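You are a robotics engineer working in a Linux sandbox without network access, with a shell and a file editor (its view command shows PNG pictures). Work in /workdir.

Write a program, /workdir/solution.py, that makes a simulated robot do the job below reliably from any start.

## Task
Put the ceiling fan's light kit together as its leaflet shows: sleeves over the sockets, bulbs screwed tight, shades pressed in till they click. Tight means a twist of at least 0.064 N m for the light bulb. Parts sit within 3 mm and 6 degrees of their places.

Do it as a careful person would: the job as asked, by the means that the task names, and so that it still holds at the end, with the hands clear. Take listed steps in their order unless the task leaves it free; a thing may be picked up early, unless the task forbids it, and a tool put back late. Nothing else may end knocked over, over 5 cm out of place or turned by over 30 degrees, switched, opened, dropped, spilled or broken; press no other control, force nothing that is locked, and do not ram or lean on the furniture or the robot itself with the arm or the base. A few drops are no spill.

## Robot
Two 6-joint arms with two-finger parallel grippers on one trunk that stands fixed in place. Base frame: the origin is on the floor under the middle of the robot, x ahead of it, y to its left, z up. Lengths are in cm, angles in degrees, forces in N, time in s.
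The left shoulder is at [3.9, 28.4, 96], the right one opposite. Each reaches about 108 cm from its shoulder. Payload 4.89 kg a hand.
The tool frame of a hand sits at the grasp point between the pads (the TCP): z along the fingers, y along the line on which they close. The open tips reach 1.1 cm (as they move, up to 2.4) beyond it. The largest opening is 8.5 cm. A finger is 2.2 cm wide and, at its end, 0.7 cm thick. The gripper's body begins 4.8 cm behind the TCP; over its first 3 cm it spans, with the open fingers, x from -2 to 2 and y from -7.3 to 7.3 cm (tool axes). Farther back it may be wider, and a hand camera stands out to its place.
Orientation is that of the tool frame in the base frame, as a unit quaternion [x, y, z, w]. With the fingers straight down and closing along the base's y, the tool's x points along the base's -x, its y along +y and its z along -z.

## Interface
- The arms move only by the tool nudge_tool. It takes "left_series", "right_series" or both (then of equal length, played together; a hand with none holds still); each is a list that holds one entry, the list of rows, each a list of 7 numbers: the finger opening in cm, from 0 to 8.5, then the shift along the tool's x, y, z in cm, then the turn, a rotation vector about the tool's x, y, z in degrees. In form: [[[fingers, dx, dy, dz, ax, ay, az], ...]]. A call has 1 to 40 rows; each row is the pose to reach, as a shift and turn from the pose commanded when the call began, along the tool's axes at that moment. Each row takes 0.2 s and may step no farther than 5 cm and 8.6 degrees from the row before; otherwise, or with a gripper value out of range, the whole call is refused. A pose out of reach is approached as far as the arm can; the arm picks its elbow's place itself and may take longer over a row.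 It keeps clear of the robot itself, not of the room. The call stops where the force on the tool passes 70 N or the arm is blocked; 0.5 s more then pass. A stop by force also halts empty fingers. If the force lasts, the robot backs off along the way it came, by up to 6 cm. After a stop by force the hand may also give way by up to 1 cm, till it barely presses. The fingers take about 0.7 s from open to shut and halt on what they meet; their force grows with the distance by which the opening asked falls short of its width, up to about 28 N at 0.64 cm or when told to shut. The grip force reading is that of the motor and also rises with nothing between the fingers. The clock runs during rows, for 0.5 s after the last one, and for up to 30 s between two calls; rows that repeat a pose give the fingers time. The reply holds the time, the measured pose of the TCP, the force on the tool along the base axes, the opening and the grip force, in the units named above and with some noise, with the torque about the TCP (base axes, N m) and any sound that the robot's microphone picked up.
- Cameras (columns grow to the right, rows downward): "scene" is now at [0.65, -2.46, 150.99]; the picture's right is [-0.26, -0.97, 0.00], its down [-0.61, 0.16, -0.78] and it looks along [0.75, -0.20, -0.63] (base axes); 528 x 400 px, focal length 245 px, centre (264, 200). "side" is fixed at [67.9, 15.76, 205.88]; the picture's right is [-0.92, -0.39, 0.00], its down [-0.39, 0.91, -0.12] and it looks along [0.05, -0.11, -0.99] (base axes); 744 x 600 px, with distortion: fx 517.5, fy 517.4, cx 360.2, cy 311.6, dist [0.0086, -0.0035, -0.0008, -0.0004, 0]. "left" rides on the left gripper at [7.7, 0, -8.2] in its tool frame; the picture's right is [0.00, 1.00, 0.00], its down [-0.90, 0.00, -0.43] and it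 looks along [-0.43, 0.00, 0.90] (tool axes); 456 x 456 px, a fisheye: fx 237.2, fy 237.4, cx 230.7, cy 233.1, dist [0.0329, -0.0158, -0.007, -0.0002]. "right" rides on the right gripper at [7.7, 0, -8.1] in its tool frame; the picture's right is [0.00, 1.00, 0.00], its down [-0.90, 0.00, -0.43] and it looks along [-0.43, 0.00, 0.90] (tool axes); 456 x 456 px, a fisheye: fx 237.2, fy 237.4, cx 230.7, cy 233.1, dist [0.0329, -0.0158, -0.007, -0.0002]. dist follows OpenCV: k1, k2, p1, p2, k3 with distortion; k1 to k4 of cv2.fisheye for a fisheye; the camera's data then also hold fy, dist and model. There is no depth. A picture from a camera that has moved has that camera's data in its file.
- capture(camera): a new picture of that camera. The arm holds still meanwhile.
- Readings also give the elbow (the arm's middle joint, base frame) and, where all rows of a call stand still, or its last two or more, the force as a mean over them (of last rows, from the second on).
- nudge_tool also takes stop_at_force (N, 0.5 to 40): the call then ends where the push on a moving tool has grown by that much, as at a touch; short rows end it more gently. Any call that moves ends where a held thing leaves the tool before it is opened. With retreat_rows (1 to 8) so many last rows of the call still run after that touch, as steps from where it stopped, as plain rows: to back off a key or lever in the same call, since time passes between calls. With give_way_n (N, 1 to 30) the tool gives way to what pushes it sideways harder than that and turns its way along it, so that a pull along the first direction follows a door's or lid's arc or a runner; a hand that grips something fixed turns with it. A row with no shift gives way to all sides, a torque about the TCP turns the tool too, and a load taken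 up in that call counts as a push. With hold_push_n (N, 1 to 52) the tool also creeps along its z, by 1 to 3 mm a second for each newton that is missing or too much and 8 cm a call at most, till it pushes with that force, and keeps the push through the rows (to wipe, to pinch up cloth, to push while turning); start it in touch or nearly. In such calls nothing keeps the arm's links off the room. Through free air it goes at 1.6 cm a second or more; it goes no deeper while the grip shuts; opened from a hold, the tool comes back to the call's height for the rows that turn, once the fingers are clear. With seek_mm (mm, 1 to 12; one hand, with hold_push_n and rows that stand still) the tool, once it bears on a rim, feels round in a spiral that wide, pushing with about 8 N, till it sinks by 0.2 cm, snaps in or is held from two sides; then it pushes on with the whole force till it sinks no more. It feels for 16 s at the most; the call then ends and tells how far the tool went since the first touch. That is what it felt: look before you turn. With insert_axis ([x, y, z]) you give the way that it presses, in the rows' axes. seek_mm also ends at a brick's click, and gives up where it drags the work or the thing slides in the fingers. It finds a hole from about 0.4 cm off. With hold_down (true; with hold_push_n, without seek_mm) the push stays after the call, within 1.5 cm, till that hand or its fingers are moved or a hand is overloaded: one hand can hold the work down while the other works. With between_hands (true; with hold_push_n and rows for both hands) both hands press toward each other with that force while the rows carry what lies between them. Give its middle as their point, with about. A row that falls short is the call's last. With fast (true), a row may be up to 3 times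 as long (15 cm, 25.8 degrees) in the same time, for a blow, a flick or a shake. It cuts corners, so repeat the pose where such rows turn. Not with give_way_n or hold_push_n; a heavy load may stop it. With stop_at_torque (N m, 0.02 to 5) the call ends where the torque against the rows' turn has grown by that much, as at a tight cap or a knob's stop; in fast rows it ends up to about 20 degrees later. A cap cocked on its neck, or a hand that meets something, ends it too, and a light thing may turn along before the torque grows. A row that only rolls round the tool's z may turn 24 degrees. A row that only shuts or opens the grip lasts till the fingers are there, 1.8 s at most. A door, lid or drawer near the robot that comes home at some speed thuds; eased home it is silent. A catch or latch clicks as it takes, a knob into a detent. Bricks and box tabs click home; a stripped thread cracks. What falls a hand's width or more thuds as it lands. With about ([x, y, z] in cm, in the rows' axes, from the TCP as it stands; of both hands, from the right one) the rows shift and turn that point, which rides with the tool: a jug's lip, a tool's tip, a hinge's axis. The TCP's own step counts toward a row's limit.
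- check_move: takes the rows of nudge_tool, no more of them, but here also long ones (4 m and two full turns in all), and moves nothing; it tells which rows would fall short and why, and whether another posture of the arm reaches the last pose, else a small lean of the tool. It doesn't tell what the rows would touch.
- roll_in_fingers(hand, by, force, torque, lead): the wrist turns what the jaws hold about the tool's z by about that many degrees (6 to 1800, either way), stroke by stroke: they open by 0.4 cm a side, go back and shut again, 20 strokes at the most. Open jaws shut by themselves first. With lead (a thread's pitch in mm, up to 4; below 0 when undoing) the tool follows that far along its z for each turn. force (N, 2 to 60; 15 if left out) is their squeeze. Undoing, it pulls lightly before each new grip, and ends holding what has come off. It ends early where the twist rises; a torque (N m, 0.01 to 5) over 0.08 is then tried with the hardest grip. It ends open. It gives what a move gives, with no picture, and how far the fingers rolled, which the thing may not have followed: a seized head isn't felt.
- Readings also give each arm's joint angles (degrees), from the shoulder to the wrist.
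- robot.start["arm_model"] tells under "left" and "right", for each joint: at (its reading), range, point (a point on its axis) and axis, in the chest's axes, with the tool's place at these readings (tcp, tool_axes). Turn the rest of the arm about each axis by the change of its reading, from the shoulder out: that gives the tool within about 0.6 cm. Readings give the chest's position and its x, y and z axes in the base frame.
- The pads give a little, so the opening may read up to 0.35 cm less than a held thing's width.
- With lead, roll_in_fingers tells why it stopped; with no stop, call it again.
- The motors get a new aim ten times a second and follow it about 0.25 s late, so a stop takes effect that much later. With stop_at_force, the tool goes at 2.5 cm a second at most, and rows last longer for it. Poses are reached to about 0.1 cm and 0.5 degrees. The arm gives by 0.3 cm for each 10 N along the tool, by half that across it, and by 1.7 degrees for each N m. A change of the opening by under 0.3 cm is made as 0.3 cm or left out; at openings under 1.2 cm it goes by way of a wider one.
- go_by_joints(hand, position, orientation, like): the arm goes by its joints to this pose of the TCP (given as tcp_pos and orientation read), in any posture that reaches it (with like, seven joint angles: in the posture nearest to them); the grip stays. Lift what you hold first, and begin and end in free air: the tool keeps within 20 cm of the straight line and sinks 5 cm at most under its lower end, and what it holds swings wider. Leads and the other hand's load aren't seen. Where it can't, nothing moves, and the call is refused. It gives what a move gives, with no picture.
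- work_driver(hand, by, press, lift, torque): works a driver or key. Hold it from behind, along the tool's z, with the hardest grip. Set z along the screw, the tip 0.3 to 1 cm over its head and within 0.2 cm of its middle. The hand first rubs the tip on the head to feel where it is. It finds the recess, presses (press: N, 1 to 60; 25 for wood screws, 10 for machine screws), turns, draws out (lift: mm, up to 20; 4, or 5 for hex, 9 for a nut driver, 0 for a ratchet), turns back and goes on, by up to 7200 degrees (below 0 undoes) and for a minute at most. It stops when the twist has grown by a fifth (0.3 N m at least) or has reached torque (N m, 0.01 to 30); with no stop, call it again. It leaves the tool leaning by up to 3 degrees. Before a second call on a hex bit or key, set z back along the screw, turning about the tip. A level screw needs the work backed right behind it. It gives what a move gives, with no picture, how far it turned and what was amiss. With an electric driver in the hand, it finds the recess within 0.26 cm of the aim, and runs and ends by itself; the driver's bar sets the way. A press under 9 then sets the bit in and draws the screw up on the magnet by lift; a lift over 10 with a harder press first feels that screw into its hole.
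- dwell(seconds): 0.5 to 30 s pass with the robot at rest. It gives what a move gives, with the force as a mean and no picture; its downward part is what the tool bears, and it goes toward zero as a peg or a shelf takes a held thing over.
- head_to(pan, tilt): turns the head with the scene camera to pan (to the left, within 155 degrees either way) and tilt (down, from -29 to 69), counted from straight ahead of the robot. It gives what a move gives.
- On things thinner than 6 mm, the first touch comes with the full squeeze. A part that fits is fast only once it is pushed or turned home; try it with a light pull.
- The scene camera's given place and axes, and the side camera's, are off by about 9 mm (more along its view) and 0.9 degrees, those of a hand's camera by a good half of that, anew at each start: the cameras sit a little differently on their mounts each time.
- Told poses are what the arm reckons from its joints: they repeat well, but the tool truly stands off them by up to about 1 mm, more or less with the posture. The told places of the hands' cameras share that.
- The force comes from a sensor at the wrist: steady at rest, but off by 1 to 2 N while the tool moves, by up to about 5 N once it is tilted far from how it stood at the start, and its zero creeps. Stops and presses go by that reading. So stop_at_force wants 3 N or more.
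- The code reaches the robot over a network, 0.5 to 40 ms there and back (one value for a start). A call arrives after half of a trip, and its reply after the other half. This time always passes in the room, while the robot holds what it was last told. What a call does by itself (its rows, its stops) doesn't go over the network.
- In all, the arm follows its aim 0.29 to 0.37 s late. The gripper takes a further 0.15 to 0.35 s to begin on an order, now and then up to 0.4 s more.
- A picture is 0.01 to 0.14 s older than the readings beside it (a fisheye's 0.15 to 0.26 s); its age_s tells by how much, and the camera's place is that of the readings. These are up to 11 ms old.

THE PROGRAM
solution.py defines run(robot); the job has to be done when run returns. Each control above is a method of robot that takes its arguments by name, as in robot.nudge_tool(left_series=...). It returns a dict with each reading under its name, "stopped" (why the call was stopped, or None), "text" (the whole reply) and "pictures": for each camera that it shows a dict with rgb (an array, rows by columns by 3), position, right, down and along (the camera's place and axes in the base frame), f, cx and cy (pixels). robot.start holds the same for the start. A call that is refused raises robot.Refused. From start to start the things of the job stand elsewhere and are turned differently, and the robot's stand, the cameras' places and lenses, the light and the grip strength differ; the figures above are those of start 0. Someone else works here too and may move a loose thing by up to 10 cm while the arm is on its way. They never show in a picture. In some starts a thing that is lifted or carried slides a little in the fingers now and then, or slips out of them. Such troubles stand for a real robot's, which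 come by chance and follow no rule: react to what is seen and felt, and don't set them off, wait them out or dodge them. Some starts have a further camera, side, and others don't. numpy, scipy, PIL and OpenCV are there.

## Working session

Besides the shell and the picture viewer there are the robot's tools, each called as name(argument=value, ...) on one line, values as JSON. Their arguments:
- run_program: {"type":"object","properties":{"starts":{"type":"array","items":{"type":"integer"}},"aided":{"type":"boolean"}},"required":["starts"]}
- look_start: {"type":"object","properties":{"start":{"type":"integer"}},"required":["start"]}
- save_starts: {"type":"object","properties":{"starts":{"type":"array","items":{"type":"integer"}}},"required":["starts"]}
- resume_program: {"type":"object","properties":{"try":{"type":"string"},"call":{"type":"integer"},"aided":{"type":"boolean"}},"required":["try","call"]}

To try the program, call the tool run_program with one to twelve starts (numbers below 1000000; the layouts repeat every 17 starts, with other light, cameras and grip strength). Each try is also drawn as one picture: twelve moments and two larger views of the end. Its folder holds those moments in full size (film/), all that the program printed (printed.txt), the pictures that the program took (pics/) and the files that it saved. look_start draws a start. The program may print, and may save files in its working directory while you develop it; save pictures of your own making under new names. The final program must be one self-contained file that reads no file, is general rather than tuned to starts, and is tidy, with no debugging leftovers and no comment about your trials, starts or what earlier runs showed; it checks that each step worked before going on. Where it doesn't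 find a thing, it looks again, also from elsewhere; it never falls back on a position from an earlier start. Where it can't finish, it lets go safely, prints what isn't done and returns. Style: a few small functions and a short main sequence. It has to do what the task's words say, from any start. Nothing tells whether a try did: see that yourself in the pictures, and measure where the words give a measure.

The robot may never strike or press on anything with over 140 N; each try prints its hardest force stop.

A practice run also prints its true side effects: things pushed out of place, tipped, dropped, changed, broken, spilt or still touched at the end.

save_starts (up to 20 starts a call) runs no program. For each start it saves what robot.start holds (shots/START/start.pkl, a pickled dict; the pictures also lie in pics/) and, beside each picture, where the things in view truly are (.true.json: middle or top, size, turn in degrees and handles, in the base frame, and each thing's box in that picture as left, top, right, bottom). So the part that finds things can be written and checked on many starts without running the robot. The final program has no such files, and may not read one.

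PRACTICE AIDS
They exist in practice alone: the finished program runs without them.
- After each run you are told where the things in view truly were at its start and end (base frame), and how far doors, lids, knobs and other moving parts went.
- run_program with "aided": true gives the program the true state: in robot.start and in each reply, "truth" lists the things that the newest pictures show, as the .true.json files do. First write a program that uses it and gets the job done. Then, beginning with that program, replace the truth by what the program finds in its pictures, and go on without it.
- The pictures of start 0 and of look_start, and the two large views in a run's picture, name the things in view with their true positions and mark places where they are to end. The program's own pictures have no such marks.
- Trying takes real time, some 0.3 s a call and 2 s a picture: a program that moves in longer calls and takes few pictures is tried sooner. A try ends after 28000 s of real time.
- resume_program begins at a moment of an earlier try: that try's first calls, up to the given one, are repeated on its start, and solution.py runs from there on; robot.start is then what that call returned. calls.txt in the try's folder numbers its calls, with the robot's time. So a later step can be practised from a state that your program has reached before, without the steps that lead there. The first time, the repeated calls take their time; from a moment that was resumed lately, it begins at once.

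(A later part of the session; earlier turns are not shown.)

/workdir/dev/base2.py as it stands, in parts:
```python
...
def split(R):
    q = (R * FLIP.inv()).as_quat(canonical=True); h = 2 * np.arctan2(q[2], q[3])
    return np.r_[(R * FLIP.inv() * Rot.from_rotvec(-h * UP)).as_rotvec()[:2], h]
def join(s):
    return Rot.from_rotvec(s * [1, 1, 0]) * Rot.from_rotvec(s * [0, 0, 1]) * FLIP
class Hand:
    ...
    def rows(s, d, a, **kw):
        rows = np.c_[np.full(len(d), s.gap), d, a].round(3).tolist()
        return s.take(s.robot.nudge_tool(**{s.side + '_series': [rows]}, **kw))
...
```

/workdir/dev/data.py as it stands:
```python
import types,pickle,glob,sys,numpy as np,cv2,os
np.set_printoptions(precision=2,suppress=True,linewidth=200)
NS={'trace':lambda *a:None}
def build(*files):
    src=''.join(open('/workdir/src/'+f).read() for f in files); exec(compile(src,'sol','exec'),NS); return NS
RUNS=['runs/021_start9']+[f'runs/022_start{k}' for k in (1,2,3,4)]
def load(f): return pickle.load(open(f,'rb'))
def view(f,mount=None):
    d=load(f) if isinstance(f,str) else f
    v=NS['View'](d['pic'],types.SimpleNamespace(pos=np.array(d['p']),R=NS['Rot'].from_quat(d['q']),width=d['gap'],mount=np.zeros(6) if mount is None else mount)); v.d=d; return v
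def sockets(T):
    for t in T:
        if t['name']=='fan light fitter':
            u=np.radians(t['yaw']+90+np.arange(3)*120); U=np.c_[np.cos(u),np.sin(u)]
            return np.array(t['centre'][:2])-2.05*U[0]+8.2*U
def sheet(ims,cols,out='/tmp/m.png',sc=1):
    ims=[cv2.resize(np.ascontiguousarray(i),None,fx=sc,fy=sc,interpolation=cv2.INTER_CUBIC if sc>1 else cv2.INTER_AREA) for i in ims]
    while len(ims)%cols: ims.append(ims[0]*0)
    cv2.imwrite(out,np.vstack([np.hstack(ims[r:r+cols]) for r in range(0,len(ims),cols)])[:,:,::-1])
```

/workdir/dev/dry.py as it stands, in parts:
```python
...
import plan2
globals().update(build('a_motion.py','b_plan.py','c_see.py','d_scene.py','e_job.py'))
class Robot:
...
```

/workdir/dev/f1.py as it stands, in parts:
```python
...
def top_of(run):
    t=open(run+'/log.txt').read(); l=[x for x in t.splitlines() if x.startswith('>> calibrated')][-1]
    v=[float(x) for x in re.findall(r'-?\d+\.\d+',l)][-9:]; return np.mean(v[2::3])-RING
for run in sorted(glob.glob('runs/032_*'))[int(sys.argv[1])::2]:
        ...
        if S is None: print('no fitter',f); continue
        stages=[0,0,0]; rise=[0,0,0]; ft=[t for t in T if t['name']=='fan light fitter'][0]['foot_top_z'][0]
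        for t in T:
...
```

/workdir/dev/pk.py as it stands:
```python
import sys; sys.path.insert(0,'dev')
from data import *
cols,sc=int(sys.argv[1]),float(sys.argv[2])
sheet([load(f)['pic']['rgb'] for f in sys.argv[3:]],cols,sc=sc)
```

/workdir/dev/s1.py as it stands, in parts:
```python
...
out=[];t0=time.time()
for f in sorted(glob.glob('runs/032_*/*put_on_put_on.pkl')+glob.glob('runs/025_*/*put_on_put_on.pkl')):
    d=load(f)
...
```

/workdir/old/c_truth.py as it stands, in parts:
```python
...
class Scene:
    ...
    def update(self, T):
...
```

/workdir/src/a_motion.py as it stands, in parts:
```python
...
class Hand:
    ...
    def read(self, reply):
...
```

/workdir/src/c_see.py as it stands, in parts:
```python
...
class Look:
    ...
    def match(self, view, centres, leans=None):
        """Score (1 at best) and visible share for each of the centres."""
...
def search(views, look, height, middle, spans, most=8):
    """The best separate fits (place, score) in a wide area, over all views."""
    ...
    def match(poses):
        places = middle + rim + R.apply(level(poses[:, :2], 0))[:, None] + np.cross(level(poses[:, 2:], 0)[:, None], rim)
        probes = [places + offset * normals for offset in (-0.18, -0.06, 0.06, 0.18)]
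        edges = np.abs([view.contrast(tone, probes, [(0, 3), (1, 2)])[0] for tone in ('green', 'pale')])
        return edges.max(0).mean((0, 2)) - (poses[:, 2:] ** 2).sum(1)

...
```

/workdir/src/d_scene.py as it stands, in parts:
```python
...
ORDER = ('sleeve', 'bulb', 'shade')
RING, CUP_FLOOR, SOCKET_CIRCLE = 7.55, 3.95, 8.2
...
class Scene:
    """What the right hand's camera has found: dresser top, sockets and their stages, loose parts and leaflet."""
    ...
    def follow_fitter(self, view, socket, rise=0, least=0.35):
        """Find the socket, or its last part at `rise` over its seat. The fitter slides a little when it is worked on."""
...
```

```bash
cd /workdir && python3 - <<'E'
import glob,re
for f in sorted(glob.glob('runs/036_*/log.txt')):
    L=open(f).read().splitlines()
    for i,l in enumerate(L):
        if 'thread_takes/stroke' in l:
            k=i+1
            while 'thread_takes/shift' in L[k]: k+=1
            j=max(k for k in range(i) if 'line_up/go' in L[k])
            P=lambda x:__import__('numpy').array([float(v) for v in re.search(r' \[([^\]]*)\]',x)[1].split()]); F=lambda x:re.search(r'F (\[[^\]]*\])',x)[1]
            low=[x for x in L[j:i] if 'lower/shift' in x]; zyz=lambda x:[int(v) for v in re.search(r'zyz \[([^\]]*)\]',x)[1].split()]
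            ok='let_go' in L[k]
            print(f[14:16],l.split()[0],'OK ' if ok else 'NO ','tilt',180-zyz(l)[1],'foot',L[i-1][11:16],'touch',(P(low[0])-P(L[j])).round(2)[2],F(low[0]),'seek',(P(low[-1])-P(low[0])).round(2) if len(low)>1 else '-','sank' if 'sank' in L[i-1] else '',F(low[-1]),'stroke',(P(l)-P(low[-1])).round(2),F(l),(zyz(low[-1])[0]-zyz(low[-1])[2]-zyz(l)[0]+zyz(l)[2])%360)
E
```

```text
48 104 NO  tilt 5 foot 7.12  touch -1.68 [ 0.5  0.5 -1.1] seek -  [ 0.5  0.5 -1.1] stroke [-0.05  0.33  0.27] [-0.4  3.6  2.1] 120
48 117 OK  tilt 5 foot 7.00  touch -1.61 [0.4 0.  0.8] seek [-0.05  0.41 -0.18] sank [-0.2 -0.5  0.5] stroke [-0.04  0.07 -0.07] [-0.8  0.1  0.2] 121
48 211 OK  tilt 6 foot 7.01  touch -1.63 [ 0.  -1.  -0.8] seek [-0.02  0.09 -0.15] sank [-0.7  0.4  0.7] stroke [-0.06  0.27 -0.1 ] [-2.1  2.8  1. ] 121
48 309 NO  tilt 15 foot 7.03  touch -1.63 [-2.5 -0.5 -0.2] seek [-0.02 -0.36 -0.15]  [4.7 1.5 5.2] stroke [-0.22  0.38 -0.09] [-0.3  0.3  5.4] 120
49 99 OK  tilt 14 foot 6.99  touch -1.87 [-0.7 -1.   0.9] seek -  [-0.7 -1.   0.9] stroke [-0.1   0.18 -0.08] [ 0.7 -3.5  0.2] 85
49 204 OK  tilt 0 foot 7.02  touch -1.6 [-0.6 -0.1 -0.1] seek [-0.14  0.22 -0.25] sank [-4.7  0.3  0.9] stroke [ 0.09 -0.01 -0.11] [-3.5 -0.5  0.2] 120
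49 296 OK  tilt 12 foot 6.91  touch -1.85 [-1.8 -1.2  1. ] seek -  [-1.8 -1.2  1. ] stroke [ 0.03  0.18 -0.09] [-2.5 -3.1 -0.1] 120
50 97 NO  tilt 11 foot 6.96  touch -1.54 [-2.7 -0.4 -0.8] seek [ 0.51 -0.77 -0.27]  [6.4 0.1 4.6] stroke [-0.07  0.13 -0.06] [4.1 0.6 4.3] 85
51 142 NO  tilt 0 foot 7.06  touch -1.77 [ 0.  -0.5 -6.1] seek -  [ 0.  -0.5 -6.1] stroke [ 0.06 -0.09  0.2 ] [ 0.1 -2.6  0. ] 121
51 154 OK  tilt 0 foot 7.04  touch -1.75 [ 0.6 -0.3  0. ] seek -  [ 0.6 -0.3  0. ] stroke [ 0.04 -0.09 -0.1 ] [ 3.2 -2.   0.2] 121
51 251 OK  tilt 1 foot 7.01  touch -1.39 [0.1 0.5 0.1] seek [-0.14  0.24 -0.46] sank [2.1 3.5 0.8] stroke [ 0.03 -0.21 -0.1 ] [-0.1 -4.   0.4] 120
51 342 OK  tilt 5 foot 7.06  touch -1.3 [-0.3  1.9  0.8] seek [-0.06 -0.06 -0.41] sank [-0.1 -0.6  0.4] stroke [-0.1  -0.02 -0.1 ] [-0.8 -3.8 -1.2] 120
52 98 OK  tilt 10 foot 7.05  touch -1.34 [ 0.6  0.5 -0.4] seek [ 0.04 -0.03 -0.41] sank [-0.7 -0.4  0.8] stroke [ 0.02  0.14 -0.11] [ 2.6 -3.1  1.3] 120
52 202 OK  tilt 5 foot 7.03  touch -1.42 [-1.7  1.2  1.4] seek [-0.16  0.06 -0.4 ] sank [ 0.  -0.2  0.8] stroke [ 0.03 -0.05 -0.07] [-0.3 -4.9  1.2] 120
52 300 OK  tilt 15 foot 7.06  touch -1.36 [ 0.8 -0.3 -0.5] seek [-0.4  -0.59 -0.36]  [4.5 6.1 3.7] stroke [-0.04  0.12 -0.09] [ 1.7 -3.   4.7] 120
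53 98 OK  tilt 10 foot 6.99  touch -1.53 [-1.6  0.6 -0.1] seek [ 0.17 -0.09 -0.29] sank [2.6 2.  1. ] stroke [-0.06  0.14 -0.07] [-0.6 -0.4 -0.7] 102
53 210 OK  tilt 0 foot 6.97  touch -1.2 [ 0.5 -0.2  0.3] seek [-0.19  0.26 -0.61] sank [-0.2  1.3  0.6] stroke [ 0.   -0.02 -0.06] [ 0.3  0.  -0.4] 120
53 312 OK  tilt 0 foot 7.06  touch -1.76 [0.1 0.8 0.1] seek -  [0.1 0.8 0.1] stroke [-0.02  0.   -0.1 ] [0.1 0.5 0. ] 120
54 98 OK  tilt 11 foot 7.04  touch -1.39 [ 0.1 -0.5  0.1] seek [ 0.09 -0.08 -0.33] sank [ 0.  -1.2  1. ] stroke [-0.11  0.25 -0.06] [ 4.9  1.2 -0.1] 90
54 220 OK  tilt 3 foot 6.90  touch -1.82 [ 0.1 -0.4  0. ] seek -  [ 0.1 -0.4  0. ] stroke [ 0.02  0.01 -0.07] [ 0.2 -0.5 -0.6] 120
54 316 OK  tilt 11 foot 6.96  touch -1.52 [ 0.4 -0.7  0.2] seek [-0.56  0.37 -0.31]  [-0.8 -6.1  5.6] stroke [-0.12  0.27 -0.09] [ 1.6 -5.   3.1] 120
55 131 NO  tilt 5 foot 7.07  touch -1.79 [ 0.6 -0.5 -5.7] seek -  [ 0.6 -0.5 -5.7] stroke [-0.09  0.06  0.17] [-0.3 -0.4  0. ] 120
55 143 NO  tilt 2 foot 7.11  touch -1.64 [ 0.1  0.  -5.8] seek -  [ 0.1  0.  -5.8] stroke [-0.13 -0.01  0.24] [-0.6 -0.4 -0.3] 121
55 189 OK  tilt 5 foot 7.01  touch -1.81 [ 0.3  0.  -0.4] seek -  [ 0.3  0.  -0.4] stroke [-0.04 -0.02 -0.07] [ 1.7 -2.5 -0.8] 120
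55 290 OK  tilt 10 foot 6.86  touch -1.97 [-2.1  0.9 -1. ] seek -  [-2.1  0.9 -1. ] stroke [ 0.13 -0.01 -0.08] [-1.8 -0.7 -3.5] 119
55 385 OK  tilt 16 foot 7.10  touch -1.71 [-1.2  0.3  1.2] seek -  [-1.2  0.3  1.2] stroke [-0.14  0.29 -0.09] [-2.7 -4.3 -0.9] 120
56 129 OK  tilt 10 foot 6.99  touch -1.76 [ 2.8 -0.1  0.1] seek -  [ 2.8 -0.1  0.1] stroke [-0.05  0.17 -0.07] [-1.8 -2.6 -3.5] 104
56 223 NO  tilt 6 foot 7.07  touch -1.68 [-1.6  1.  -1.4] seek -  [-1.6  1.  -1.4] stroke [-0.03  0.01  0.15] [-0.3 -1.  -0.3] 120
56 236 OK  tilt 6 foot 6.98  touch -1.48 [-1.6 -0.7 -0.4] seek [-0.34 -0.04 -0.28] sank [1.1 0.  0.7] stroke [-0.1   0.04 -0.07] [ 0.8  0.  -0.9] 121
56 333 OK  tilt 5 foot 7.02  touch -1.13 [-0.5 -0.4  0.5] seek [-0.16  0.   -0.59] sank [ 0.6 -0.2  0.5] stroke [-0.01 -0.05 -0.11] [-2.  -5.2 -0.6] 120
57 117 OK  tilt 5 foot 6.98  touch -1.5 [ 0.  -0.7  0. ] seek [ 0.02 -0.06 -0.35] sank [ 1.2  0.7 -0.2] stroke [ 0.01  0.13 -0.08] [ 1.8  1.5 -0.9] 120
57 245 NO  tilt 8 foot 6.96  touch -1.24 [-0.3  0.4  0.6] seek [ 0.44  0.04 -0.61] sank [-0.5  0.2  1.5] stroke [-0.29 -0.13 -0.01] [-3.1 -3.   1.5] 120
57 258 OK  tilt 10 foot 6.96  touch -1.59 [-0.5  0.  -0.6] seek [-0.24  0.13 -0.22] sank [-1.3 -0.2  0.3] stroke [-0.12  0.32 -0.07] [-2.4  4.5 -1.4] 120
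57 352 OK  tilt 5 foot 7.00  touch -1.87 [-0.4 -0.5  0. ] seek -  [-0.4 -0.5  0. ] stroke [-0.01  0.08 -0.1 ] [ 1.5  2.1 -0.9] 120
58 100 OK  tilt 12 foot 7.00  touch -1.4 [-0.7  0.8  1.2] seek [ 0.1   0.06 -0.36] sank [-2.2 -0.7  2.9] stroke [-0.18  0.18 -0.06] [2.8 2.3 2. ] 78
58 197 NO  tilt 10 foot 7.03  touch -1.83 [-1.  -1.8 -0.7] seek -  [-1.  -1.8 -0.7] stroke [0.15 0.28 0.12] [-0.4 -0.2 -0.3] 119
58 209 OK  tilt 7 foot 7.05  touch -1.71 [-0.5 -0.1 -0.2] seek -  [-0.5 -0.1 -0.2] stroke [ 0.02  0.02 -0.09] [-0.6 -4.1 -0.7] 120
58 304 NO  tilt 25 foot 6.98  touch -1.33 [-1.1 -0.5  0.1] seek [ 0.44  0.38 -0.45] sank [-0.8 -0.7 -0.6] stroke [-0.26  0.66 -0.03] [-4.7  1.1  2.8] 119
58 317 OK  tilt 30 foot 6.79  touch -1.51 [-1.5 -0.1 -0.1] seek [ 0.35  0.63 -0.48] sank [-1.7 -0.1  0.2] stroke [ 0.03  0.59 -0.12] [-0.7 -0.8  0.2] 120
59 104 OK  tilt 0 foot 6.98  touch -1.87 [0.4 0.3 1.7] seek -  [0.4 0.3 1.7] stroke [-0.01  0.04 -0.06] [0.4 0.5 0.8] 121
59 200 OK  tilt 1 foot 7.02  touch -1.76 [0.8 0.8 1.5] seek -  [0.8 0.8 1.5] stroke [ 0.06 -0.04 -0.07] [-0.9 -0.5  0. ] 119
59 293 OK  tilt 12 foot 6.98  touch -1.56 [-0.1  1.3  0.4] seek [-0.21 -0.24 -0.31] sank [-1.7 -1.2  1. ] stroke [-0.08  0.3  -0.06] [ 0.  -2.4  0.2] 120
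```

```bash
cd /workdir && python3 - <<'E'
import glob,re
for r in (54,57,58):
    L=open(f'runs/036_start{r}/log.txt').read().splitlines(); last=-99
    for i,l in enumerate(L):
        if 'survey/sweep/go' in l:
            if i-last>12: print('--',r); print('\n'.join(x[:125] for x in L[i-5:i]))
            last=i
E
python3 dev/pk.py 4 0.75 runs/036_start55/038_* runs/036_start57/066_* runs/036_start51/066_* runs/036_start55/151_*
```

```text
-- 54
103 t202 r put_on/let_go/go [91.53 -9.96 101.13] zyz [-22 169   2] F [ 0.8 -0.2 -0.4] tw 0.06 w 5.0 
104 t204 r back_off/hover/go [89.83 -10.60 101.80] zyz [-23 169   2] F [ 0.8 -0.4 -0.3] tw 0.03 w 5.0 
105 t205 r back_off/hover/go [89.84 -10.60 101.80] zyz [-23 169   2] F [ 1.  -0.6 -0.5] tw 0.03 w 5.0 
106 t207 r back_off/hover/go [82.52 -13.28 116.96] zyz [-22 169   3] F [ 0.9 -0.3 -0.5] tw 0.03 w 5.0 
107 t208 r back_off/hover/go [82.82 -13.26 116.97] zyz [-22 169   2] F [ 1.  -0.3 -0.5] tw 0.03 w 5.0 
-- 57
66 picture 066_install_look_at_socket
>> fitter (1, 1, 0) 1 [-0.05 0.01 0.04] [-0.00 -0.03] 0.31
67 t131 r back_off/hover/go [77.65 -12.29 106.85] zyz [ 11 175  -4] F [-0.4  0.  -0.2] tw -0.01 w 4.0 
68 t133 r back_off/hover/go [77.60 -12.29 117.01] zyz [ 11 175  -4] F [-0.3 -0.1 -0.5] tw -0.01 w 4.0 
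69 t134 r back_off/hover/go [77.64 -12.39 117.02] zyz [ 11 175  -4] F [-0.5 -0.2 -0.4] tw -0.01 w 4.0 
-- 57
196 t395 r let_go/grip/shift [89.82 -19.89 100.88] zyz [-166  179  121] F [-0.2  0.1 -0.5] tw 0.02 w 7.97 
197 t396 r back_off/let_go/go [89.71 -19.92 101.48] zyz [180 179 106] F [-0.8 -0.1 -0.4] tw -0.01 w 7.97 
198 t397 r back_off/hover/go [88.05 -20.35 101.91] zyz [-179  179  108] F [-0.7 -0.2  0. ] tw -0.01 w 7.97 
199 t399 r back_off/hover/go [80.31 -22.39 117.02] zyz [-179  179  108] F [-0.5  0.  -0.7] tw -0.00 w 7.97 
200 t400 r back_off/hover/go [80.30 -22.39 117.02] zyz [-179  179  108] F [-0.5  0.  -0.8] tw -0.00 w 7.97 
-- 58
108 t236 r let_go/grip/shift [92.11 -10.33 100.29] zyz [-26 168  -6] F [-0.1  1.2 -0.3] tw -0.00 w 8.08 
109 t238 r back_off/let_go/go [91.51 -10.15 102.10] zyz [-25 167  -5] F [-0.4  1.1  0.1] tw 0.01 w 8.08 
110 t239 r back_off/hover/go [90.06 -10.71 102.13] zyz [-25 167  -5] F [-0.3  1.3  0.3] tw -0.02 w 8.04 
111 t241 r back_off/hover/go [83.13 -13.22 116.98] zyz [-25 167  -5] F [-0.1  1.2  0.5] tw -0.00 w 8.04 
112 t242 r back_off/hover/go [83.21 -13.30 116.99] zyz [-25 167  -5] F [-0.3  1.   0.4] tw 0.00 w 8.04 
```

View /tmp/m.png

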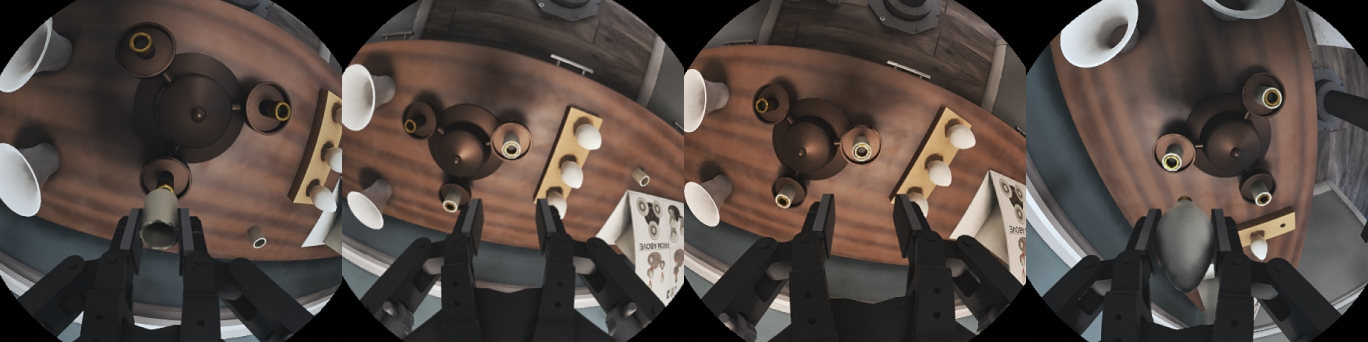

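```bash
cd /workdir && cat > dev/f2.py <<'E'
import sys,re; sys.path.insert(0,'dev')
from data import *
globals().update(build('a_motion.py','b_plan.py','c_see.py','d_scene.py'))
rng=np.random.default_rng(0); rows={}
def top_of(run):
    t=open(run+'/log.txt').read(); l=[x for x in t.splitlines() if x.startswith('>> calibrated')][-1]
    v=[float(x) for x in re.findall(r'-?\d+\.\d+',l)][-9:]; return np.mean(v[2::3])-RING
for run in sorted(glob.glob('runs/032_*'))[int(sys.argv[1])::2]:
    top=top_of(run)
    for f in sorted(glob.glob(run+'/*put_on_put_on.pkl')+glob.glob(run+'/*inspect_look_down_at.pkl')):
        d=load(f); T=d['truth']; S=sockets(T)
        stages=[0,0,0]; ft=[t for t in T if t['name']=='fan light fitter'][0]['foot_top_z'][0]
        for t in T:
            k=t['name'].split()[-1]
            if k in ORDER:
                dd=np.linalg.norm(S-t['centre'][:2],axis=1); j=dd.argmin()
                if dd[j]<0.9 and 3<t['foot_top_z'][0]-ft<7.5: stages[j]=max(stages[j],ORDER.index(k)+1)
        stages=[max(s,max(stages)-1) for s in stages]
        R=Rot.from_quat(d['q']); tip=d['p']+R.apply([0,3.82,2.48] if d['gap']<1.5 else [0,0,1]); sock=np.linalg.norm(S-tip[:2],axis=1).argmin()
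        v=view(d,d['mount']); sc=Scene(None); sc.top=top; log=[]; NS['trace']=lambda *a:log.append(a)
        if 'inspect' in f:
            if stages[sock]==3: continue
            sc.stages=list(stages); sc.stages[sock]+=1; sc.sockets=S; key=('absent',sc.stages[sock])
        else:
            a=rng.uniform(0,6.3); sc.stages=stages; sc.sockets=S+rng.uniform(3,9)*np.array([np.cos(a),np.sin(a)]); key=('moved',stages[sock])
        sc.follow_fitter(v,sock,least=-1); rows.setdefault(key,[]).append(log[-1][-1])
        if 'put_on' in f and stages[sock]==0:
            sc.stages=list(stages); sc.stages[sock]=1; sc.sockets=S; sc.follow_fitter(v,sock,least=-1); rows.setdefault(('absent',1),[]).append(log[-1][-1])
for k in sorted(rows): print(k,len(rows[k]),np.percentile(rows[k],[50,90,100]))
E
(python3 dev/f2.py 0 > /tmp/f0.txt 2>&1 & python3 dev/f2.py 1 > /tmp/f1.txt 2>&1; wait); cat /tmp/f0.txt /tmp/f1.txt; python3 - <<'E'
import glob,re,numpy as np,collections
np.set_printoptions(precision=2)
D=collections.defaultdict(list)
for f in glob.glob('/workdir/runs/036_*/log.txt'):
    L=open(f).read().splitlines()
    for i,l in enumerate(L):
        m=re.match(r'>> fitter \((\d), (\d), (\d)\) (\d) .* (\S+)$',l)
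        if m: D[('line_up' in L[i-1],m[1+int(m[4])])].append(float(m[5]))
for k in sorted(D): print(k,len(D[k]),np.sort(D[k])[:6],np.median(D[k]))
E
grep -h "^>> slide" runs/036_*/log.txt | grep -v "\[-\?0.00 -\?0.00 -\?0.00\]$"; grep -h "^>> pressed" runs/036_*/log.txt | cut -d' ' -f3 | sort | uniq -c; grep -h TIGHT runs/036_*/log.txt | cut -d' ' -f3,4 | tr '\n' ';'
```

```text
('absent', 1) 22 [0.07 0.21 0.27]
('absent', 2) 18 [-0.03  0.05  0.34]
('absent', 3) 18 [0.01 0.1  0.12]
('moved', 0) 22 [0.05 0.17 0.91]
('moved', 1) 21 [0.01 0.08 0.67]
('moved', 2) 18 [0.08 0.24 0.25]
('absent', 1) 22 [0.07 0.21 0.3 ]
('absent', 2) 18 [-0.05  0.08  0.17]
('absent', 3) 17 [-0.02  0.03  0.05]
('moved', 0) 22 [0.05 0.19 0.28]
('moved', 1) 19 [0.01 0.18 0.8 ]
('moved', 2) 21 [0.12 0.22 0.24]
(False, '1') 38 [0.31 0.34 0.37 0.42 0.49 0.5 ] 0.67
(False, '2') 65 [0.6  0.6  0.65 0.65 0.66 0.66] 0.72
(False, '3') 63 [0.87 0.88 0.9  0.9  0.9  0.9 ] 0.94
(True, '0') 38 [0.22 0.3  0.39 0.41 0.48 0.48] 0.89
(True, '1') 45 [0.03 0.08 0.35 0.37 0.4  0.42] 0.62
(True, '2') 30 [0.4  0.42 0.42 0.42 0.42 0.42] 0.455
>> slide [0.00 0.00 0.00] [1.27 5.69 0.00]
>> slide [0.00 0.00 0.00] [3.10 -1.83 0.00]
>> slide [0.00 0.00 0.00] [-0.92 2.52 0.00]
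>> slide [0.00 0.00 0.00] [-1.58 -4.38 0.00]
>> slide [0.00 0.00 0.00] [3.79 -2.19 0.00]
>> slide [0.00 0.00 0.00] [6.98 -5.63 0.00]
>> slide [0.00 0.00 0.00] [1.25 9.50 0.00]
>> slide [0.00 0.00 0.00] [-2.27 -5.38 0.00]
>> slide [0.00 0.00 0.00] [-4.38 -5.13 0.00]
>> slide [0.00 0.00 0.00] [-4.46 -7.23 0.00]
>> slide [0.00 0.00 0.00] [-9.50 1.02 0.00]
>> slide [0.00 0.00 0.00] [2.77 -0.00 0.00]
>> slide [0.00 0.00 0.00] [1.25 4.13 0.00]
>> slide [0.00 0.00 0.00] [4.13 1.35 0.00]
>> slide [0.00 0.00 0.00] [1.25 4.13 0.00]
>> slide [0.00 0.00 0.00] [-1.38 7.67 0.00]
>> slide [0.00 0.00 0.00] [2.52 -1.60 0.00]
      4 False
     29 True
1090.70 0.20;1093.46 0.21;1078.17 0.21;1079.44 0.25;1075.05 0.25;1079.64 0.24;1080.75 0.19;1078.04 0.25;1077.67 0.27;1080.02 0.22;1075.48 0.18;1080.41 0.22;1079.17 0.20;1079.54 0.21;989.16 0.21;1078.00 0.29;1094.83 0.19;1078.60 0.23;1080.23 0.26;1076.16 0.22;1078.33 0.24;1092.40 0.28;1075.85 0.21;1080.16 0.19;1080.94 0.26;1099.30 0.25;1079.00 0.28;1072.98 0.24;1077.13 0.22;1085.87 0.20;1079.79 0.22;1078.06 0.26;1076.44 0.19;
```

```bash
cd /workdir && wc -l src/*.py && cat build.sh && cat src/a_motion.py
```

```text
   90 src/a_motion.py
   61 src/b_plan.py
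  202 src/c_see.py
  150 src/d_scene.py
  394 src/e_job.py
   32 src/z_debug.py
  929 total
cd /workdir; cat src/{a_motion,b_plan,c_see,d_scene,e_job,z_debug}.py "$@" > solution.py; python3 -m pyflakes solution.py 2>/dev/null; python3 -m py_compile solution.py
"""Assemble the ceiling fan's light kit: three sleeves, three bulbs, three shades.

Lengths are in cm and angles in degrees. Heights of parts count from the dresser's top.
"""
from itertools import product
from typing import NamedTuple

import cv2
import numpy as np
from scipy.ndimage import maximum_filter
from scipy.optimize import least_squares
from scipy.spatial.transform import Rotation as Rot

UP = np.array([0.0, 0.0, 1.0])
FINGERS_DOWN = Rot.from_quat([0, 1, 0, 0])


class Setback(Exception):
    """A step did not work; the scene has to be looked at again."""


# ---------------------------------------------------------------- moving a hand

def unit(v):
    return v / np.linalg.norm(v, axis=-1, keepdims=True)


def tool(azimuth, tilt, roll=0):
    """Fingers down, swung by tilt towards azimuth. Without roll they close along a level line."""
    return Rot.from_euler('ZYZ', np.stack(np.broadcast_arrays(azimuth, 180 - tilt, roll), -1), degrees=True)


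def swing_twist(R):
    turn = R * FINGERS_DOWN.inv()
    twist = 2 * np.arctan2(*turn.as_quat(canonical=True)[2:])
    return (turn * Rot.from_rotvec(-twist * UP)).as_rotvec() + twist * UP


def from_swing_twist(s):
    return Rot.from_rotvec(s * (1 - UP)) * Rot.from_rotvec(s * UP) * FINGERS_DOWN


class Hand:
    def __init__(self, robot, side):
        self.robot, self.side, self.sounds, self.mount = robot, side, [], np.zeros(6)
        self.base = np.array(robot.start['arm_model'][side]['point'][0]) + robot.start['chest position']
        self.read(robot.start)
        self.gap, self.load = min(self.width, 8.5), None

    def read(self, reply):
        self.pos = np.array(reply[self.side + '_tcp_pos'])
        self.R = Rot.from_quat(reply[self.side + '_orientation'])
        self.force = np.array(reply[self.side + '_ft_force'])
        self.twist = self.R.inv().apply(reply[self.side + '_wrist_torque'])[2]
        self.width = reply[self.side + '_finger_gap']
        self.sounds += [line for line in reply.get('text', '').splitlines() if line.startswith('heard')]
        return reply.get('stopped') or ''

    def play(self, shifts, turns, **options):
        rows = np.c_[np.full(len(shifts), self.gap), shifts, turns].round(3).tolist()
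        try:
            return self.read(self.robot.nudge_tool(**{self.side + '_series': [rows]}, **options))
        except self.robot.Refused as why:
            raise Setback(f'a move was refused: {why}') from why

    def go(self, pos, R=None, step=3.5, **options):
        """Move through free air to a pose. Turns keep the camera away from the wrist's end stop."""
        R = self.R if R is None else R
        start, change = swing_twist(self.R), swing_twist(R) - swing_twist(self.R)
        n = int(max(np.linalg.norm(pos - self.pos) / step, np.degrees(np.linalg.norm(change)) / 7)) + 1
        t = np.r_[np.arange(1, n + 1) / n, 1, 1][:40, None]
        turns = (self.R.inv() * from_swing_twist(start + t * change)).as_rotvec(degrees=True)
        stopped = self.play(self.R.inv().apply(t * (pos - self.pos)), turns, **options)
        if 'left the tool' in stopped and not self.load or n > 39 and not stopped:
            return self.go(pos, R, step, **options)
        if stopped or np.linalg.norm(pos - self.pos) > 0.5:
            raise Setback(f'the {self.side} hand did not get there: {stopped}')

    def shift(self, by=0 * UP, turn=0, rows=1, rest=1, **options):
        """Shift from the commanded pose and turn about the vertical. Returns why it stopped, if it did."""
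        t = np.r_[np.arange(1, rows + 1) / rows, np.ones(rest)][:, None]
        return self.play(t * self.R.inv().apply(by), t * self.R.inv().apply(turn * UP), **options)

    def look(self):
        return View(self.robot.capture(camera=self.side)['pictures'][self.side], self)

    def grip(self, gap):
        self.gap = gap
        self.shift()
```

```bash
cd /workdir && cat src/e_job.py
```

```text
# ---------------------------------------------------------------- choosing how to hold things

class Grip(NamedTuple):
    foot: float             # height of the loose part's foot
    height: float           # the point this far over the foot is held ...
    offset: tuple           # ... here in the tool frame
    roll: float
    tilts: range
    opening: float
    squeeze: float
    widths: tuple           # what the fingers read while they hold it
    carry: float            # height of the TCP on the way
    entry: float            # height of the foot just before it meets the socket
    seat: float             # height of the foot once it is in
    engaged: float          # below this height it can't be anywhere but in


GRIPS = {
    'sleeve': Grip(0.0, 2.8, (0, 0, 1.3), 0, range(0, 51, 5), 4.0, 1.7, (2.05, 2.6), 16, 8.8, 3.95, 6.6),
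    'bulb': Grip(0.8, 4.1, (0, 0, 0.8), 0, range(0, 41, 5), 5.0, 2.6, (2.9, 3.7), 21, 8.8, 6.9, 7.35),
    'shade': Grip(0.0, 8.5, (0, 3.82, 2.48), 90, range(33, 34), 3.0, 0.0, (0.25, 1.3), 25, 7.0, 4.15, 4.65),
}
FINGERTIP_GRIPS = dict(GRIPS, sleeve=GRIPS['sleeve']._replace(offset=(0, 0, 1.9)))
AZIMUTHS = np.arange(-80, 111, 2.5)


def rooms(hand, scene, grip, place, foot, tilt):
    return room(hand, scene, scene.at(place, foot + grip.height), tool(AZIMUTHS, tilt, grip.roll), grip.offset, grip.opening)


def widest(good):
    """The middle and the width of the widest run of good azimuths."""
    runs = [run[1:] for run in np.split(np.r_[0, AZIMUTHS], np.flatnonzero(~good) + 1)]
    run = max(runs, key=len)
    return (run.mean(), np.ptp(run)) if len(run) else (0, 0)


def roomiest(scores):
    return widest(scores > scores.max() - 0.05)[0]


def best_tilt(tilts, score):
    """The best score and its tilt; of equally good ones the most upright."""
    return max(((score(tilt), tilt) for tilt in tilts), key=lambda pair: pair[0] - 0.004 * pair[1])


def stroke_range(hand, scene, socket, tilt):
    """The azimuth where a stroke on the bulb begins, and how far it may go."""
    scores = rooms(hand, scene, GRIPS['bulb'], scene.sockets[socket], 6.3, tilt)
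    middle, width = widest(scores > 0.7)
    sweep = min(width, 120)
    return (middle + sweep / 2, sweep) if sweep else (roomiest(scores), 0)


def choose(hand, scene, kind, socket):
    """The nearest loose part that can be taken and put on with one tilt: (room, tilt, place)."""
    grip, plans = GRIPS[kind], []
    at_socket = {tilt: rooms(hand, scene, grip, scene.sockets[socket], grip.seat, tilt).max() for tilt in grip.tilts}
    if kind == 'bulb':
        at_socket = {tilt: min(at_socket[tilt], stroke_range(hand, scene, socket, tilt)[1] / 40) for tilt in grip.tilts}
    for place in sorted(scene.loose[kind], key=lambda place: np.linalg.norm(place - hand.base[:2])):
        score = lambda tilt: min(rooms(hand, scene, grip, place, grip.foot, tilt).max(), at_socket[tilt])
        plans.append((*best_tilt(grip.tilts, score), place))
    if not plans:
        raise Setback(f'no loose {kind} is to be seen')
    return max(plans, key=lambda plan: min(plan[0], 0.8))


# ---------------------------------------------------------------- taking and setting down

class Load(NamedTuple):
    kind: str
    grip: Grip
    place: np.ndarray       # where it was taken from ...
    R: Rot                  # ... and with what orientation
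    fix: Rot                # the turn in the tool frame that makes up for a lean in the fingers


def hover(hand, scene, pos, R, height):
    """Rise to the height over the dresser, then go over pos."""
    if hand.pos[2] < scene.top + height - 0.5:
        hand.go(within_reach(hand, scene.at(hand.pos, height), hand.R))
    hand.go(within_reach(hand, scene.at(pos, height), R), R)


def tcp_for(scene, grip, place, foot, R):
    return scene.at(place, foot + grip.height) - R.apply(grip.offset)


def check_hold(hand):
    low, high = hand.load.grip.widths
    if not low < hand.width < high:
        kind, hand.load = hand.load.kind, None
        raise Setback(f'the {kind} is not in the fingers')


def let_go(hand, opening):
    hand.load = None
    hand.grip(opening)
    hand.go(hand.pos - 4 * hand.R.apply(UP), step=1.5)


def take(hand, scene, kind, grip, place, R):
    """Take a loose part. It is looked at from above and once more just before the fingers go round it."""
    hand.gap, known = grip.opening, place
    for _ in range(2):
        hover(hand, scene, tcp_for(scene, grip, place, 0, R), R, grip.carry)
        found = scene.refind(hand.look(), kind, place)
        if found is None:
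            raise Setback(f'the {kind} is not where it was')
        place = found if hand is scene.hand else place
        pos = tcp_for(scene, grip, place, grip.foot, R)
        hand.go(pos + (-4 * R.apply(UP) if kind == 'shade' else 3 * UP), R, step=1.5)
        if hand is not scene.hand or scene.refind(hand.look(), kind, place, 0.3, 0.3) is not None:
            break
    hand.go(pos, R, step=0.5, stop_at_force=5)
    hand.grip(grip.squeeze)
    hand.load, hand.sounds = Load(kind, grip, place, R, Rot.identity()), []
    check_hold(hand)
    scene.loose[kind] = [other for other in scene.loose[kind] if other is not known]
    hand.go(pos + 3 * UP, R, step=1)
    check_hold(hand)


def foot_height(hand, scene):
    grip = hand.load.grip
    return (hand.pos + hand.R.apply(grip.offset))[2] - grip.height - scene.top


def lower(hand, scene, seat, seek):
    """Lower the load till it bears, and feel for the hole if that is above its seat. Returns the foot's height."""
    way = foot_height(hand, scene) - seat + 0.8
    hand.shift(-way * UP, rows=min(int(way / 0.2) + 1, 39), stop_at_force=3)
    if seek and foot_height(hand, scene) > seat + 0.25:
        hand.shift(hold_push_n=4, seek_mm=seek, insert_axis=hand.R.inv().apply(-UP).tolist())
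    check_hold(hand)
    trace('lowered', foot_height(hand, scene), seat, hand.reply['stopped'])
    return foot_height(hand, scene)


def set_down(hand, scene, place):
    """Stand the load on the dresser (a bulb: in its holder)."""
    kind, grip, R = hand.load.kind, hand.load.grip, hand.load.R * hand.load.fix
    pos = tcp_for(scene, grip, place, grip.foot + 2.5, R)
    hover(hand, scene, pos, R, grip.carry)
    hand.go(pos, R, step=1.5)
    lower(hand, scene, grip.foot, seek=6 * (kind == 'bulb'))
    let_go(hand, grip.opening)
    scene.loose[kind].append(place)


def park(hand):
    hand.go(np.array([45, hand.base[1], SURVEY_HEIGHT + 2]), tool(0, 0))


def back_off(hand, scene):
    """Put back what the hand holds and draw it clear of the parts and the leaflet."""
    if hand.load:
        set_down(hand, scene, hand.load.place)
    elif hand.pos[2] < scene.top + 15:
        let_go(hand, min(hand.width + 1.5, 8.5))
    hover(hand, scene, hand.pos - [0, 12, 0] * np.array(hand.pos[1] > scene.leaflet[1] - 15), hand.R, max(16, hand.pos[2] - scene.top))
    hover(hand, scene, hand.pos, hand.R, SURVEY_HEIGHT - scene.top)


def withdraw(hand, scene):
    back_off(hand, scene)
    park(hand)


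def hand_over(left, right, scene, kind, place):
    """The left hand sets a part that the right one can't reach on a free spot where it can."""
    grip, others = FINGERTIP_GRIPS[kind], [*scene.sockets, *sum(scene.loose.values(), [])]
    best, tilt = best_tilt(np.arange(min(grip.tilts), max(grip.tilts) + 1, 2.5), lambda t: rooms(left, scene, grip, place, 0, t).max())
    R = tool([roomiest(rooms(left, scene, grip, place, 0, tilt))], tilt, grip.roll)
    scene.loose[kind] = [other for other in scene.loose[kind] if other is not place]

    def worth(spot):
        free = scene.distance(scene.at(spot, 4)[None], np.zeros(2))[0] - LOOSE_SHAPES[kind][0][0] - 1.5
        takes = max(rooms(right, scene, GRIPS[kind], spot, 0, t).max() for t in GRIPS[kind].tilts[::2])
        return min(free, takes, room(left, scene, scene.at(spot, grip.height), R, grip.offset, grip.opening)[0])

    spot = max((place + t * (other - place) for t in (0.15, 0.25, 0.35, 0.5) for other in others), key=worth)
    trace('hand over', best, tilt, spot, worth(spot))
    scene.loose[kind].append(place)
    withdraw(right, scene)
    try:
        for height in (SURVEY_HEIGHT - scene.top, grip.carry):
            hover(left, scene, tcp_for(scene, grip, spot, 0, R[0]), R[0], height)
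        take(left, scene, kind, grip, place, R[0])
        set_down(left, scene, spot)
    finally:
        withdraw(left, scene)
    hover(right, scene, scene.sockets.mean(0), right.R, SURVEY_HEIGHT - scene.top)


# ---------------------------------------------------------------- putting parts on

PITCH, BULB_HOME, FREE_TURNS, TIGHT = 0.25, 6.17, 900, 0.17


def allow_for_slide(hand, view):
    """See how a bulb or shade sits in the fingers now. A sleeve is short enough to be felt in."""
    kind, grip = hand.load.kind, GRIPS[hand.load.kind]
    if kind != 'sleeve':
        held = hand.pos + hand.R.apply(grip.offset)
        shift, lean = bulb_slide(view, held, hand.R) if kind == 'bulb' else shade_slide(view, held + 0.12 * UP, hand.R)
        trace('slide', shift, np.degrees(lean))
        hand.load = hand.load._replace(grip=grip._replace(offset=grip.offset + hand.R.inv().apply(shift)),
                                       fix=Rot.from_rotvec(hand.R.inv().apply(-lean)))


def line_up(hand, scene, socket, R):
    """Look at socket and load from above, then bring the load upright to just over the socket."""
    grip = GRIPS[hand.load.kind]
    hover(hand, scene, tcp_for(scene, grip, scene.sockets[socket], 0, R), R, grip.carry)
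    check_hold(hand)
    view = hand.look()
    scene.follow_fitter(view, socket, least=0.22)
    allow_for_slide(hand, view)
    R = R * hand.load.fix
    pos = tcp_for(scene, hand.load.grip, scene.sockets[socket], grip.entry, R)
    hand.go(pos + 0.7 * (hand.pos - pos), R)
    hand.go(pos, R, step=0.5, stop_at_force=6)


def stroke(hand, sweep, step, torque):
    """Turn the bulb in. Returns whether that met the torque."""
    return hand.shift(-PITCH * sweep / 360 * UP, -sweep, int(sweep / step) + 1, about=list(GRIPS['bulb'].offset), stop_at_torque=torque)


def thread_takes(hand, sweep, free_force):
    """Give the bulb its first turn and try it with a light pull."""
    stroke(hand, sweep, 8, TIGHT)
    for _ in range(5):
        hand.shift(0.08 * UP, rest=2)
        if (free_force - hand.force)[2] > 3:
            return True
    return False


def put_on(hand, scene, socket, tilt):
    """Bring the load over the socket, lower it in and let go."""
    kind, grip = hand.load.kind, hand.load.grip
    start, sweep = stroke_range(hand, scene, socket, tilt)
    azimuth = start if kind == 'bulb' else roomiest(rooms(hand, scene, grip, scene.sockets[socket], grip.seat, tilt))
    for seek in (4, 3, 5, 3, 8):
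        line_up(hand, scene, socket, tool(azimuth, tilt, grip.roll))
        free_force = hand.force
        went_in = grip.seat - 0.5 < lower(hand, scene, grip.seat, seek) < grip.engaged
        if went_in and (kind != 'bulb' or thread_takes(hand, sweep, free_force)):
            let_go(hand, grip.opening)
            scene.stages[socket] += 1
            scene.turned[socket] = sweep
            return
    raise Setback(f'the {kind} does not go in')


def look_at_socket(hand, scene, socket, R, rise=0):
    """Check from above that the last part is on the socket. Returns its place."""
    hover(hand, scene, tcp_for(scene, GRIPS['bulb'], scene.sockets[socket], 0, R), R, GRIPS['bulb'].carry)
    scene.follow_fitter(hand.look(), socket, rise)
    return scene.sockets[socket]


def creep(hand, slack):
    """Turn on in small steps while the bulb resists. Returns whether the twist says tight."""
    twists = []
    while len(twists) < 4 or len(twists) < 45 and max(twists[-4:]) > 0.045:
        hand.shift(turn=-0.6, about=list(GRIPS['bulb'].offset))
        twists.append(slack - hand.twist)
        if twists[-1] > TIGHT:
            return True
    return False


def screw_bulb(hand, scene, socket):
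    """Stroke by stroke. The bulb counts as tight when a fresh grip meets the full twist again."""
    grip = GRIPS['bulb']
    _, tilt = best_tilt(grip.tilts, lambda t: min(stroke_range(hand, scene, socket, t)[1], 100) / 60)
    start, sweep = stroke_range(hand, scene, socket, tilt)
    R, hand.gap, tight = tool(start, tilt), grip.opening, False
    foot = grip.seat - PITCH * min(scene.turned[socket], FREE_TURNS) / 360
    place = look_at_socket(hand, scene, socket, R, rise=foot - BULB_HOME)
    trace('screw', tilt, start, sweep)
    hand.go(tcp_for(scene, grip, place, foot + 3, R), R, step=2)
    hand.go(tcp_for(scene, grip, place, foot, R), R, step=0.5, stop_at_force=6)
    for _ in range(int(1200 / sweep) + 15 if sweep > 10 else 0):
        hand.grip(grip.squeeze)
        if not grip.widths[0] < hand.width < grip.widths[1]:
            raise Setback('the bulb is not between the fingers')
        slack = hand.twist
        if tight and creep(hand, slack):
            trace('TIGHT', scene.turned[socket], slack - hand.twist)
            return let_go(hand, grip.opening)
        done = (R * hand.R.inv()).as_rotvec(degrees=True)[2]
        way, free = max(sweep - done, 2), scene.turned[socket] + sweep < FREE_TURNS
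        met = stroke(hand, way, 8, TIGHT) if free else stroke(hand, min(way, 75), 2, 0.08)
        tight = met and creep(hand, slack)
        done = (R * hand.R.inv()).as_rotvec(degrees=True)[2]
        scene.turned[socket] += done
        hand.grip(grip.opening)
        hand.shift(turn=done, rows=int(abs(done) / 8) + 1, about=list(grip.offset))
    raise Setback('the bulb does not get tight')


def clicked(hand):
    """Whether the shade has snapped in since it was taken, and not popped out again."""
    heard = [sound for sound in hand.sounds if 'snap' in sound or 'pop' in sound]
    return bool(heard) and 'snap' in heard[-1]


def press(hand):
    """Press down till the shade snaps or the push goes wrong. Returns the push along the closing line."""
    hand.shift(rest=2)
    zero, floor = hand.force, hand.pos[2] - 2.2
    hand.shift(-1.5 * UP, rows=10, stop_at_force=4)
    while True:
        push = hand.force - zero
        aside = push @ hand.R.apply([0, 1, 0])
        if clicked(hand) or push[2] > 50 or abs(aside) > 7 or hand.pos[2] < floor:
            return aside
        hand.shift(-0.25 * UP)


def click_shade(hand, scene, socket):
    """The open fingers press on both sides of the rim, a little before its middle where it is narrow enough for them."""
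    aims = {tilt: (1.1 - 1.55 * np.cos(np.radians(tilt)), 0, 1.1 + 1.55 * np.sin(np.radians(tilt))) for tilt in (20, 25, 30, 35)}
    scores = {tilt: room(hand, scene, scene.at(scene.sockets[socket], 12.85), tool(AZIMUTHS, tilt), aims[tilt], 8.5) for tilt in aims}
    _, tilt = best_tilt(aims, lambda tilt: min(scores[tilt].max(), 0.8))
    R, trim = tool(roomiest(scores[tilt]), tilt), 0
    hover(hand, scene, hand.pos, hand.R, 21)
    hand.gap = 8.5
    for _ in range(4):
        place = look_at_socket(hand, scene, socket, R, rise=0.1)
        hand.go(scene.at(place, 13.7) - R.apply(np.add(aims[tilt], [0, -trim, 0])), R, step=1.5)
        aside = press(hand)
        trace('pressed', clicked(hand), aside, trim, tilt)
        hand.shift(2.5 * UP, rows=6)
        if clicked(hand):
            return
        trim = np.clip(trim - 0.025 * aside, -0.3, 0.3)
    raise Setback('the shade does not click')


def fetch_and_put_on(left, right, scene, kind, socket):
    best, tilt, place = choose(right, scene, kind, socket)
    trace('chosen', kind, socket, best, tilt, place)
    if best < 0.2 and kind != 'bulb' and place[1] > 0:
        hand_over(left, right, scene, kind, place)
        best, tilt, place = choose(right, scene, kind, socket)
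    grip = GRIPS[kind]
    take(right, scene, kind, grip, place, tool(roomiest(rooms(right, scene, grip, place, grip.foot, tilt)), tilt, grip.roll))
    put_on(right, scene, socket, tilt)


def install(left, right, scene, kind, socket, again):
    """Get one part on one socket and fast. After a setback, look at everything anew and go on from what is seen."""
    stage = ORDER.index(kind) + 1
    if again:
        back_off(right, scene)
        scene.survey(socket, stage)
    if scene.stages[socket] < stage:
        fetch_and_put_on(left, right, scene, kind, socket)
    if kind == 'bulb':
        screw_bulb(right, scene, socket)
    if kind == 'shade' and not clicked(right):
        click_shade(right, scene, socket)
    look_at_socket(right, scene, socket, right.R)


# ---------------------------------------------------------------- the job

def persist(name, step, tries=6):
    """Try a step till it works. It is told whether it is being tried again."""
    for attempt in range(tries):
        try:
            step(attempt > 0)
            return True
        except Setback as why:
            print(f'{name}: {why}')
    return False


def run(robot):
    left, right = Hand(robot, 'left'), Hand(robot, 'right')
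    scene, jobs = Scene(right), list(product(ORDER, range(3)))
    if persist('first look', lambda again: (park(left), scene.explore())):
        while jobs and persist(f'{jobs[0][0]} {jobs[0][1] + 1}', lambda again: install(left, right, scene, *jobs[0], again)):
            jobs.pop(0)
        persist('clearing the hand', lambda again: withdraw(right, scene))
    print('Not done: ' + ', '.join(f'{kind} {socket + 1}' for kind, socket in jobs) if jobs else 'The light kit is together.')
```

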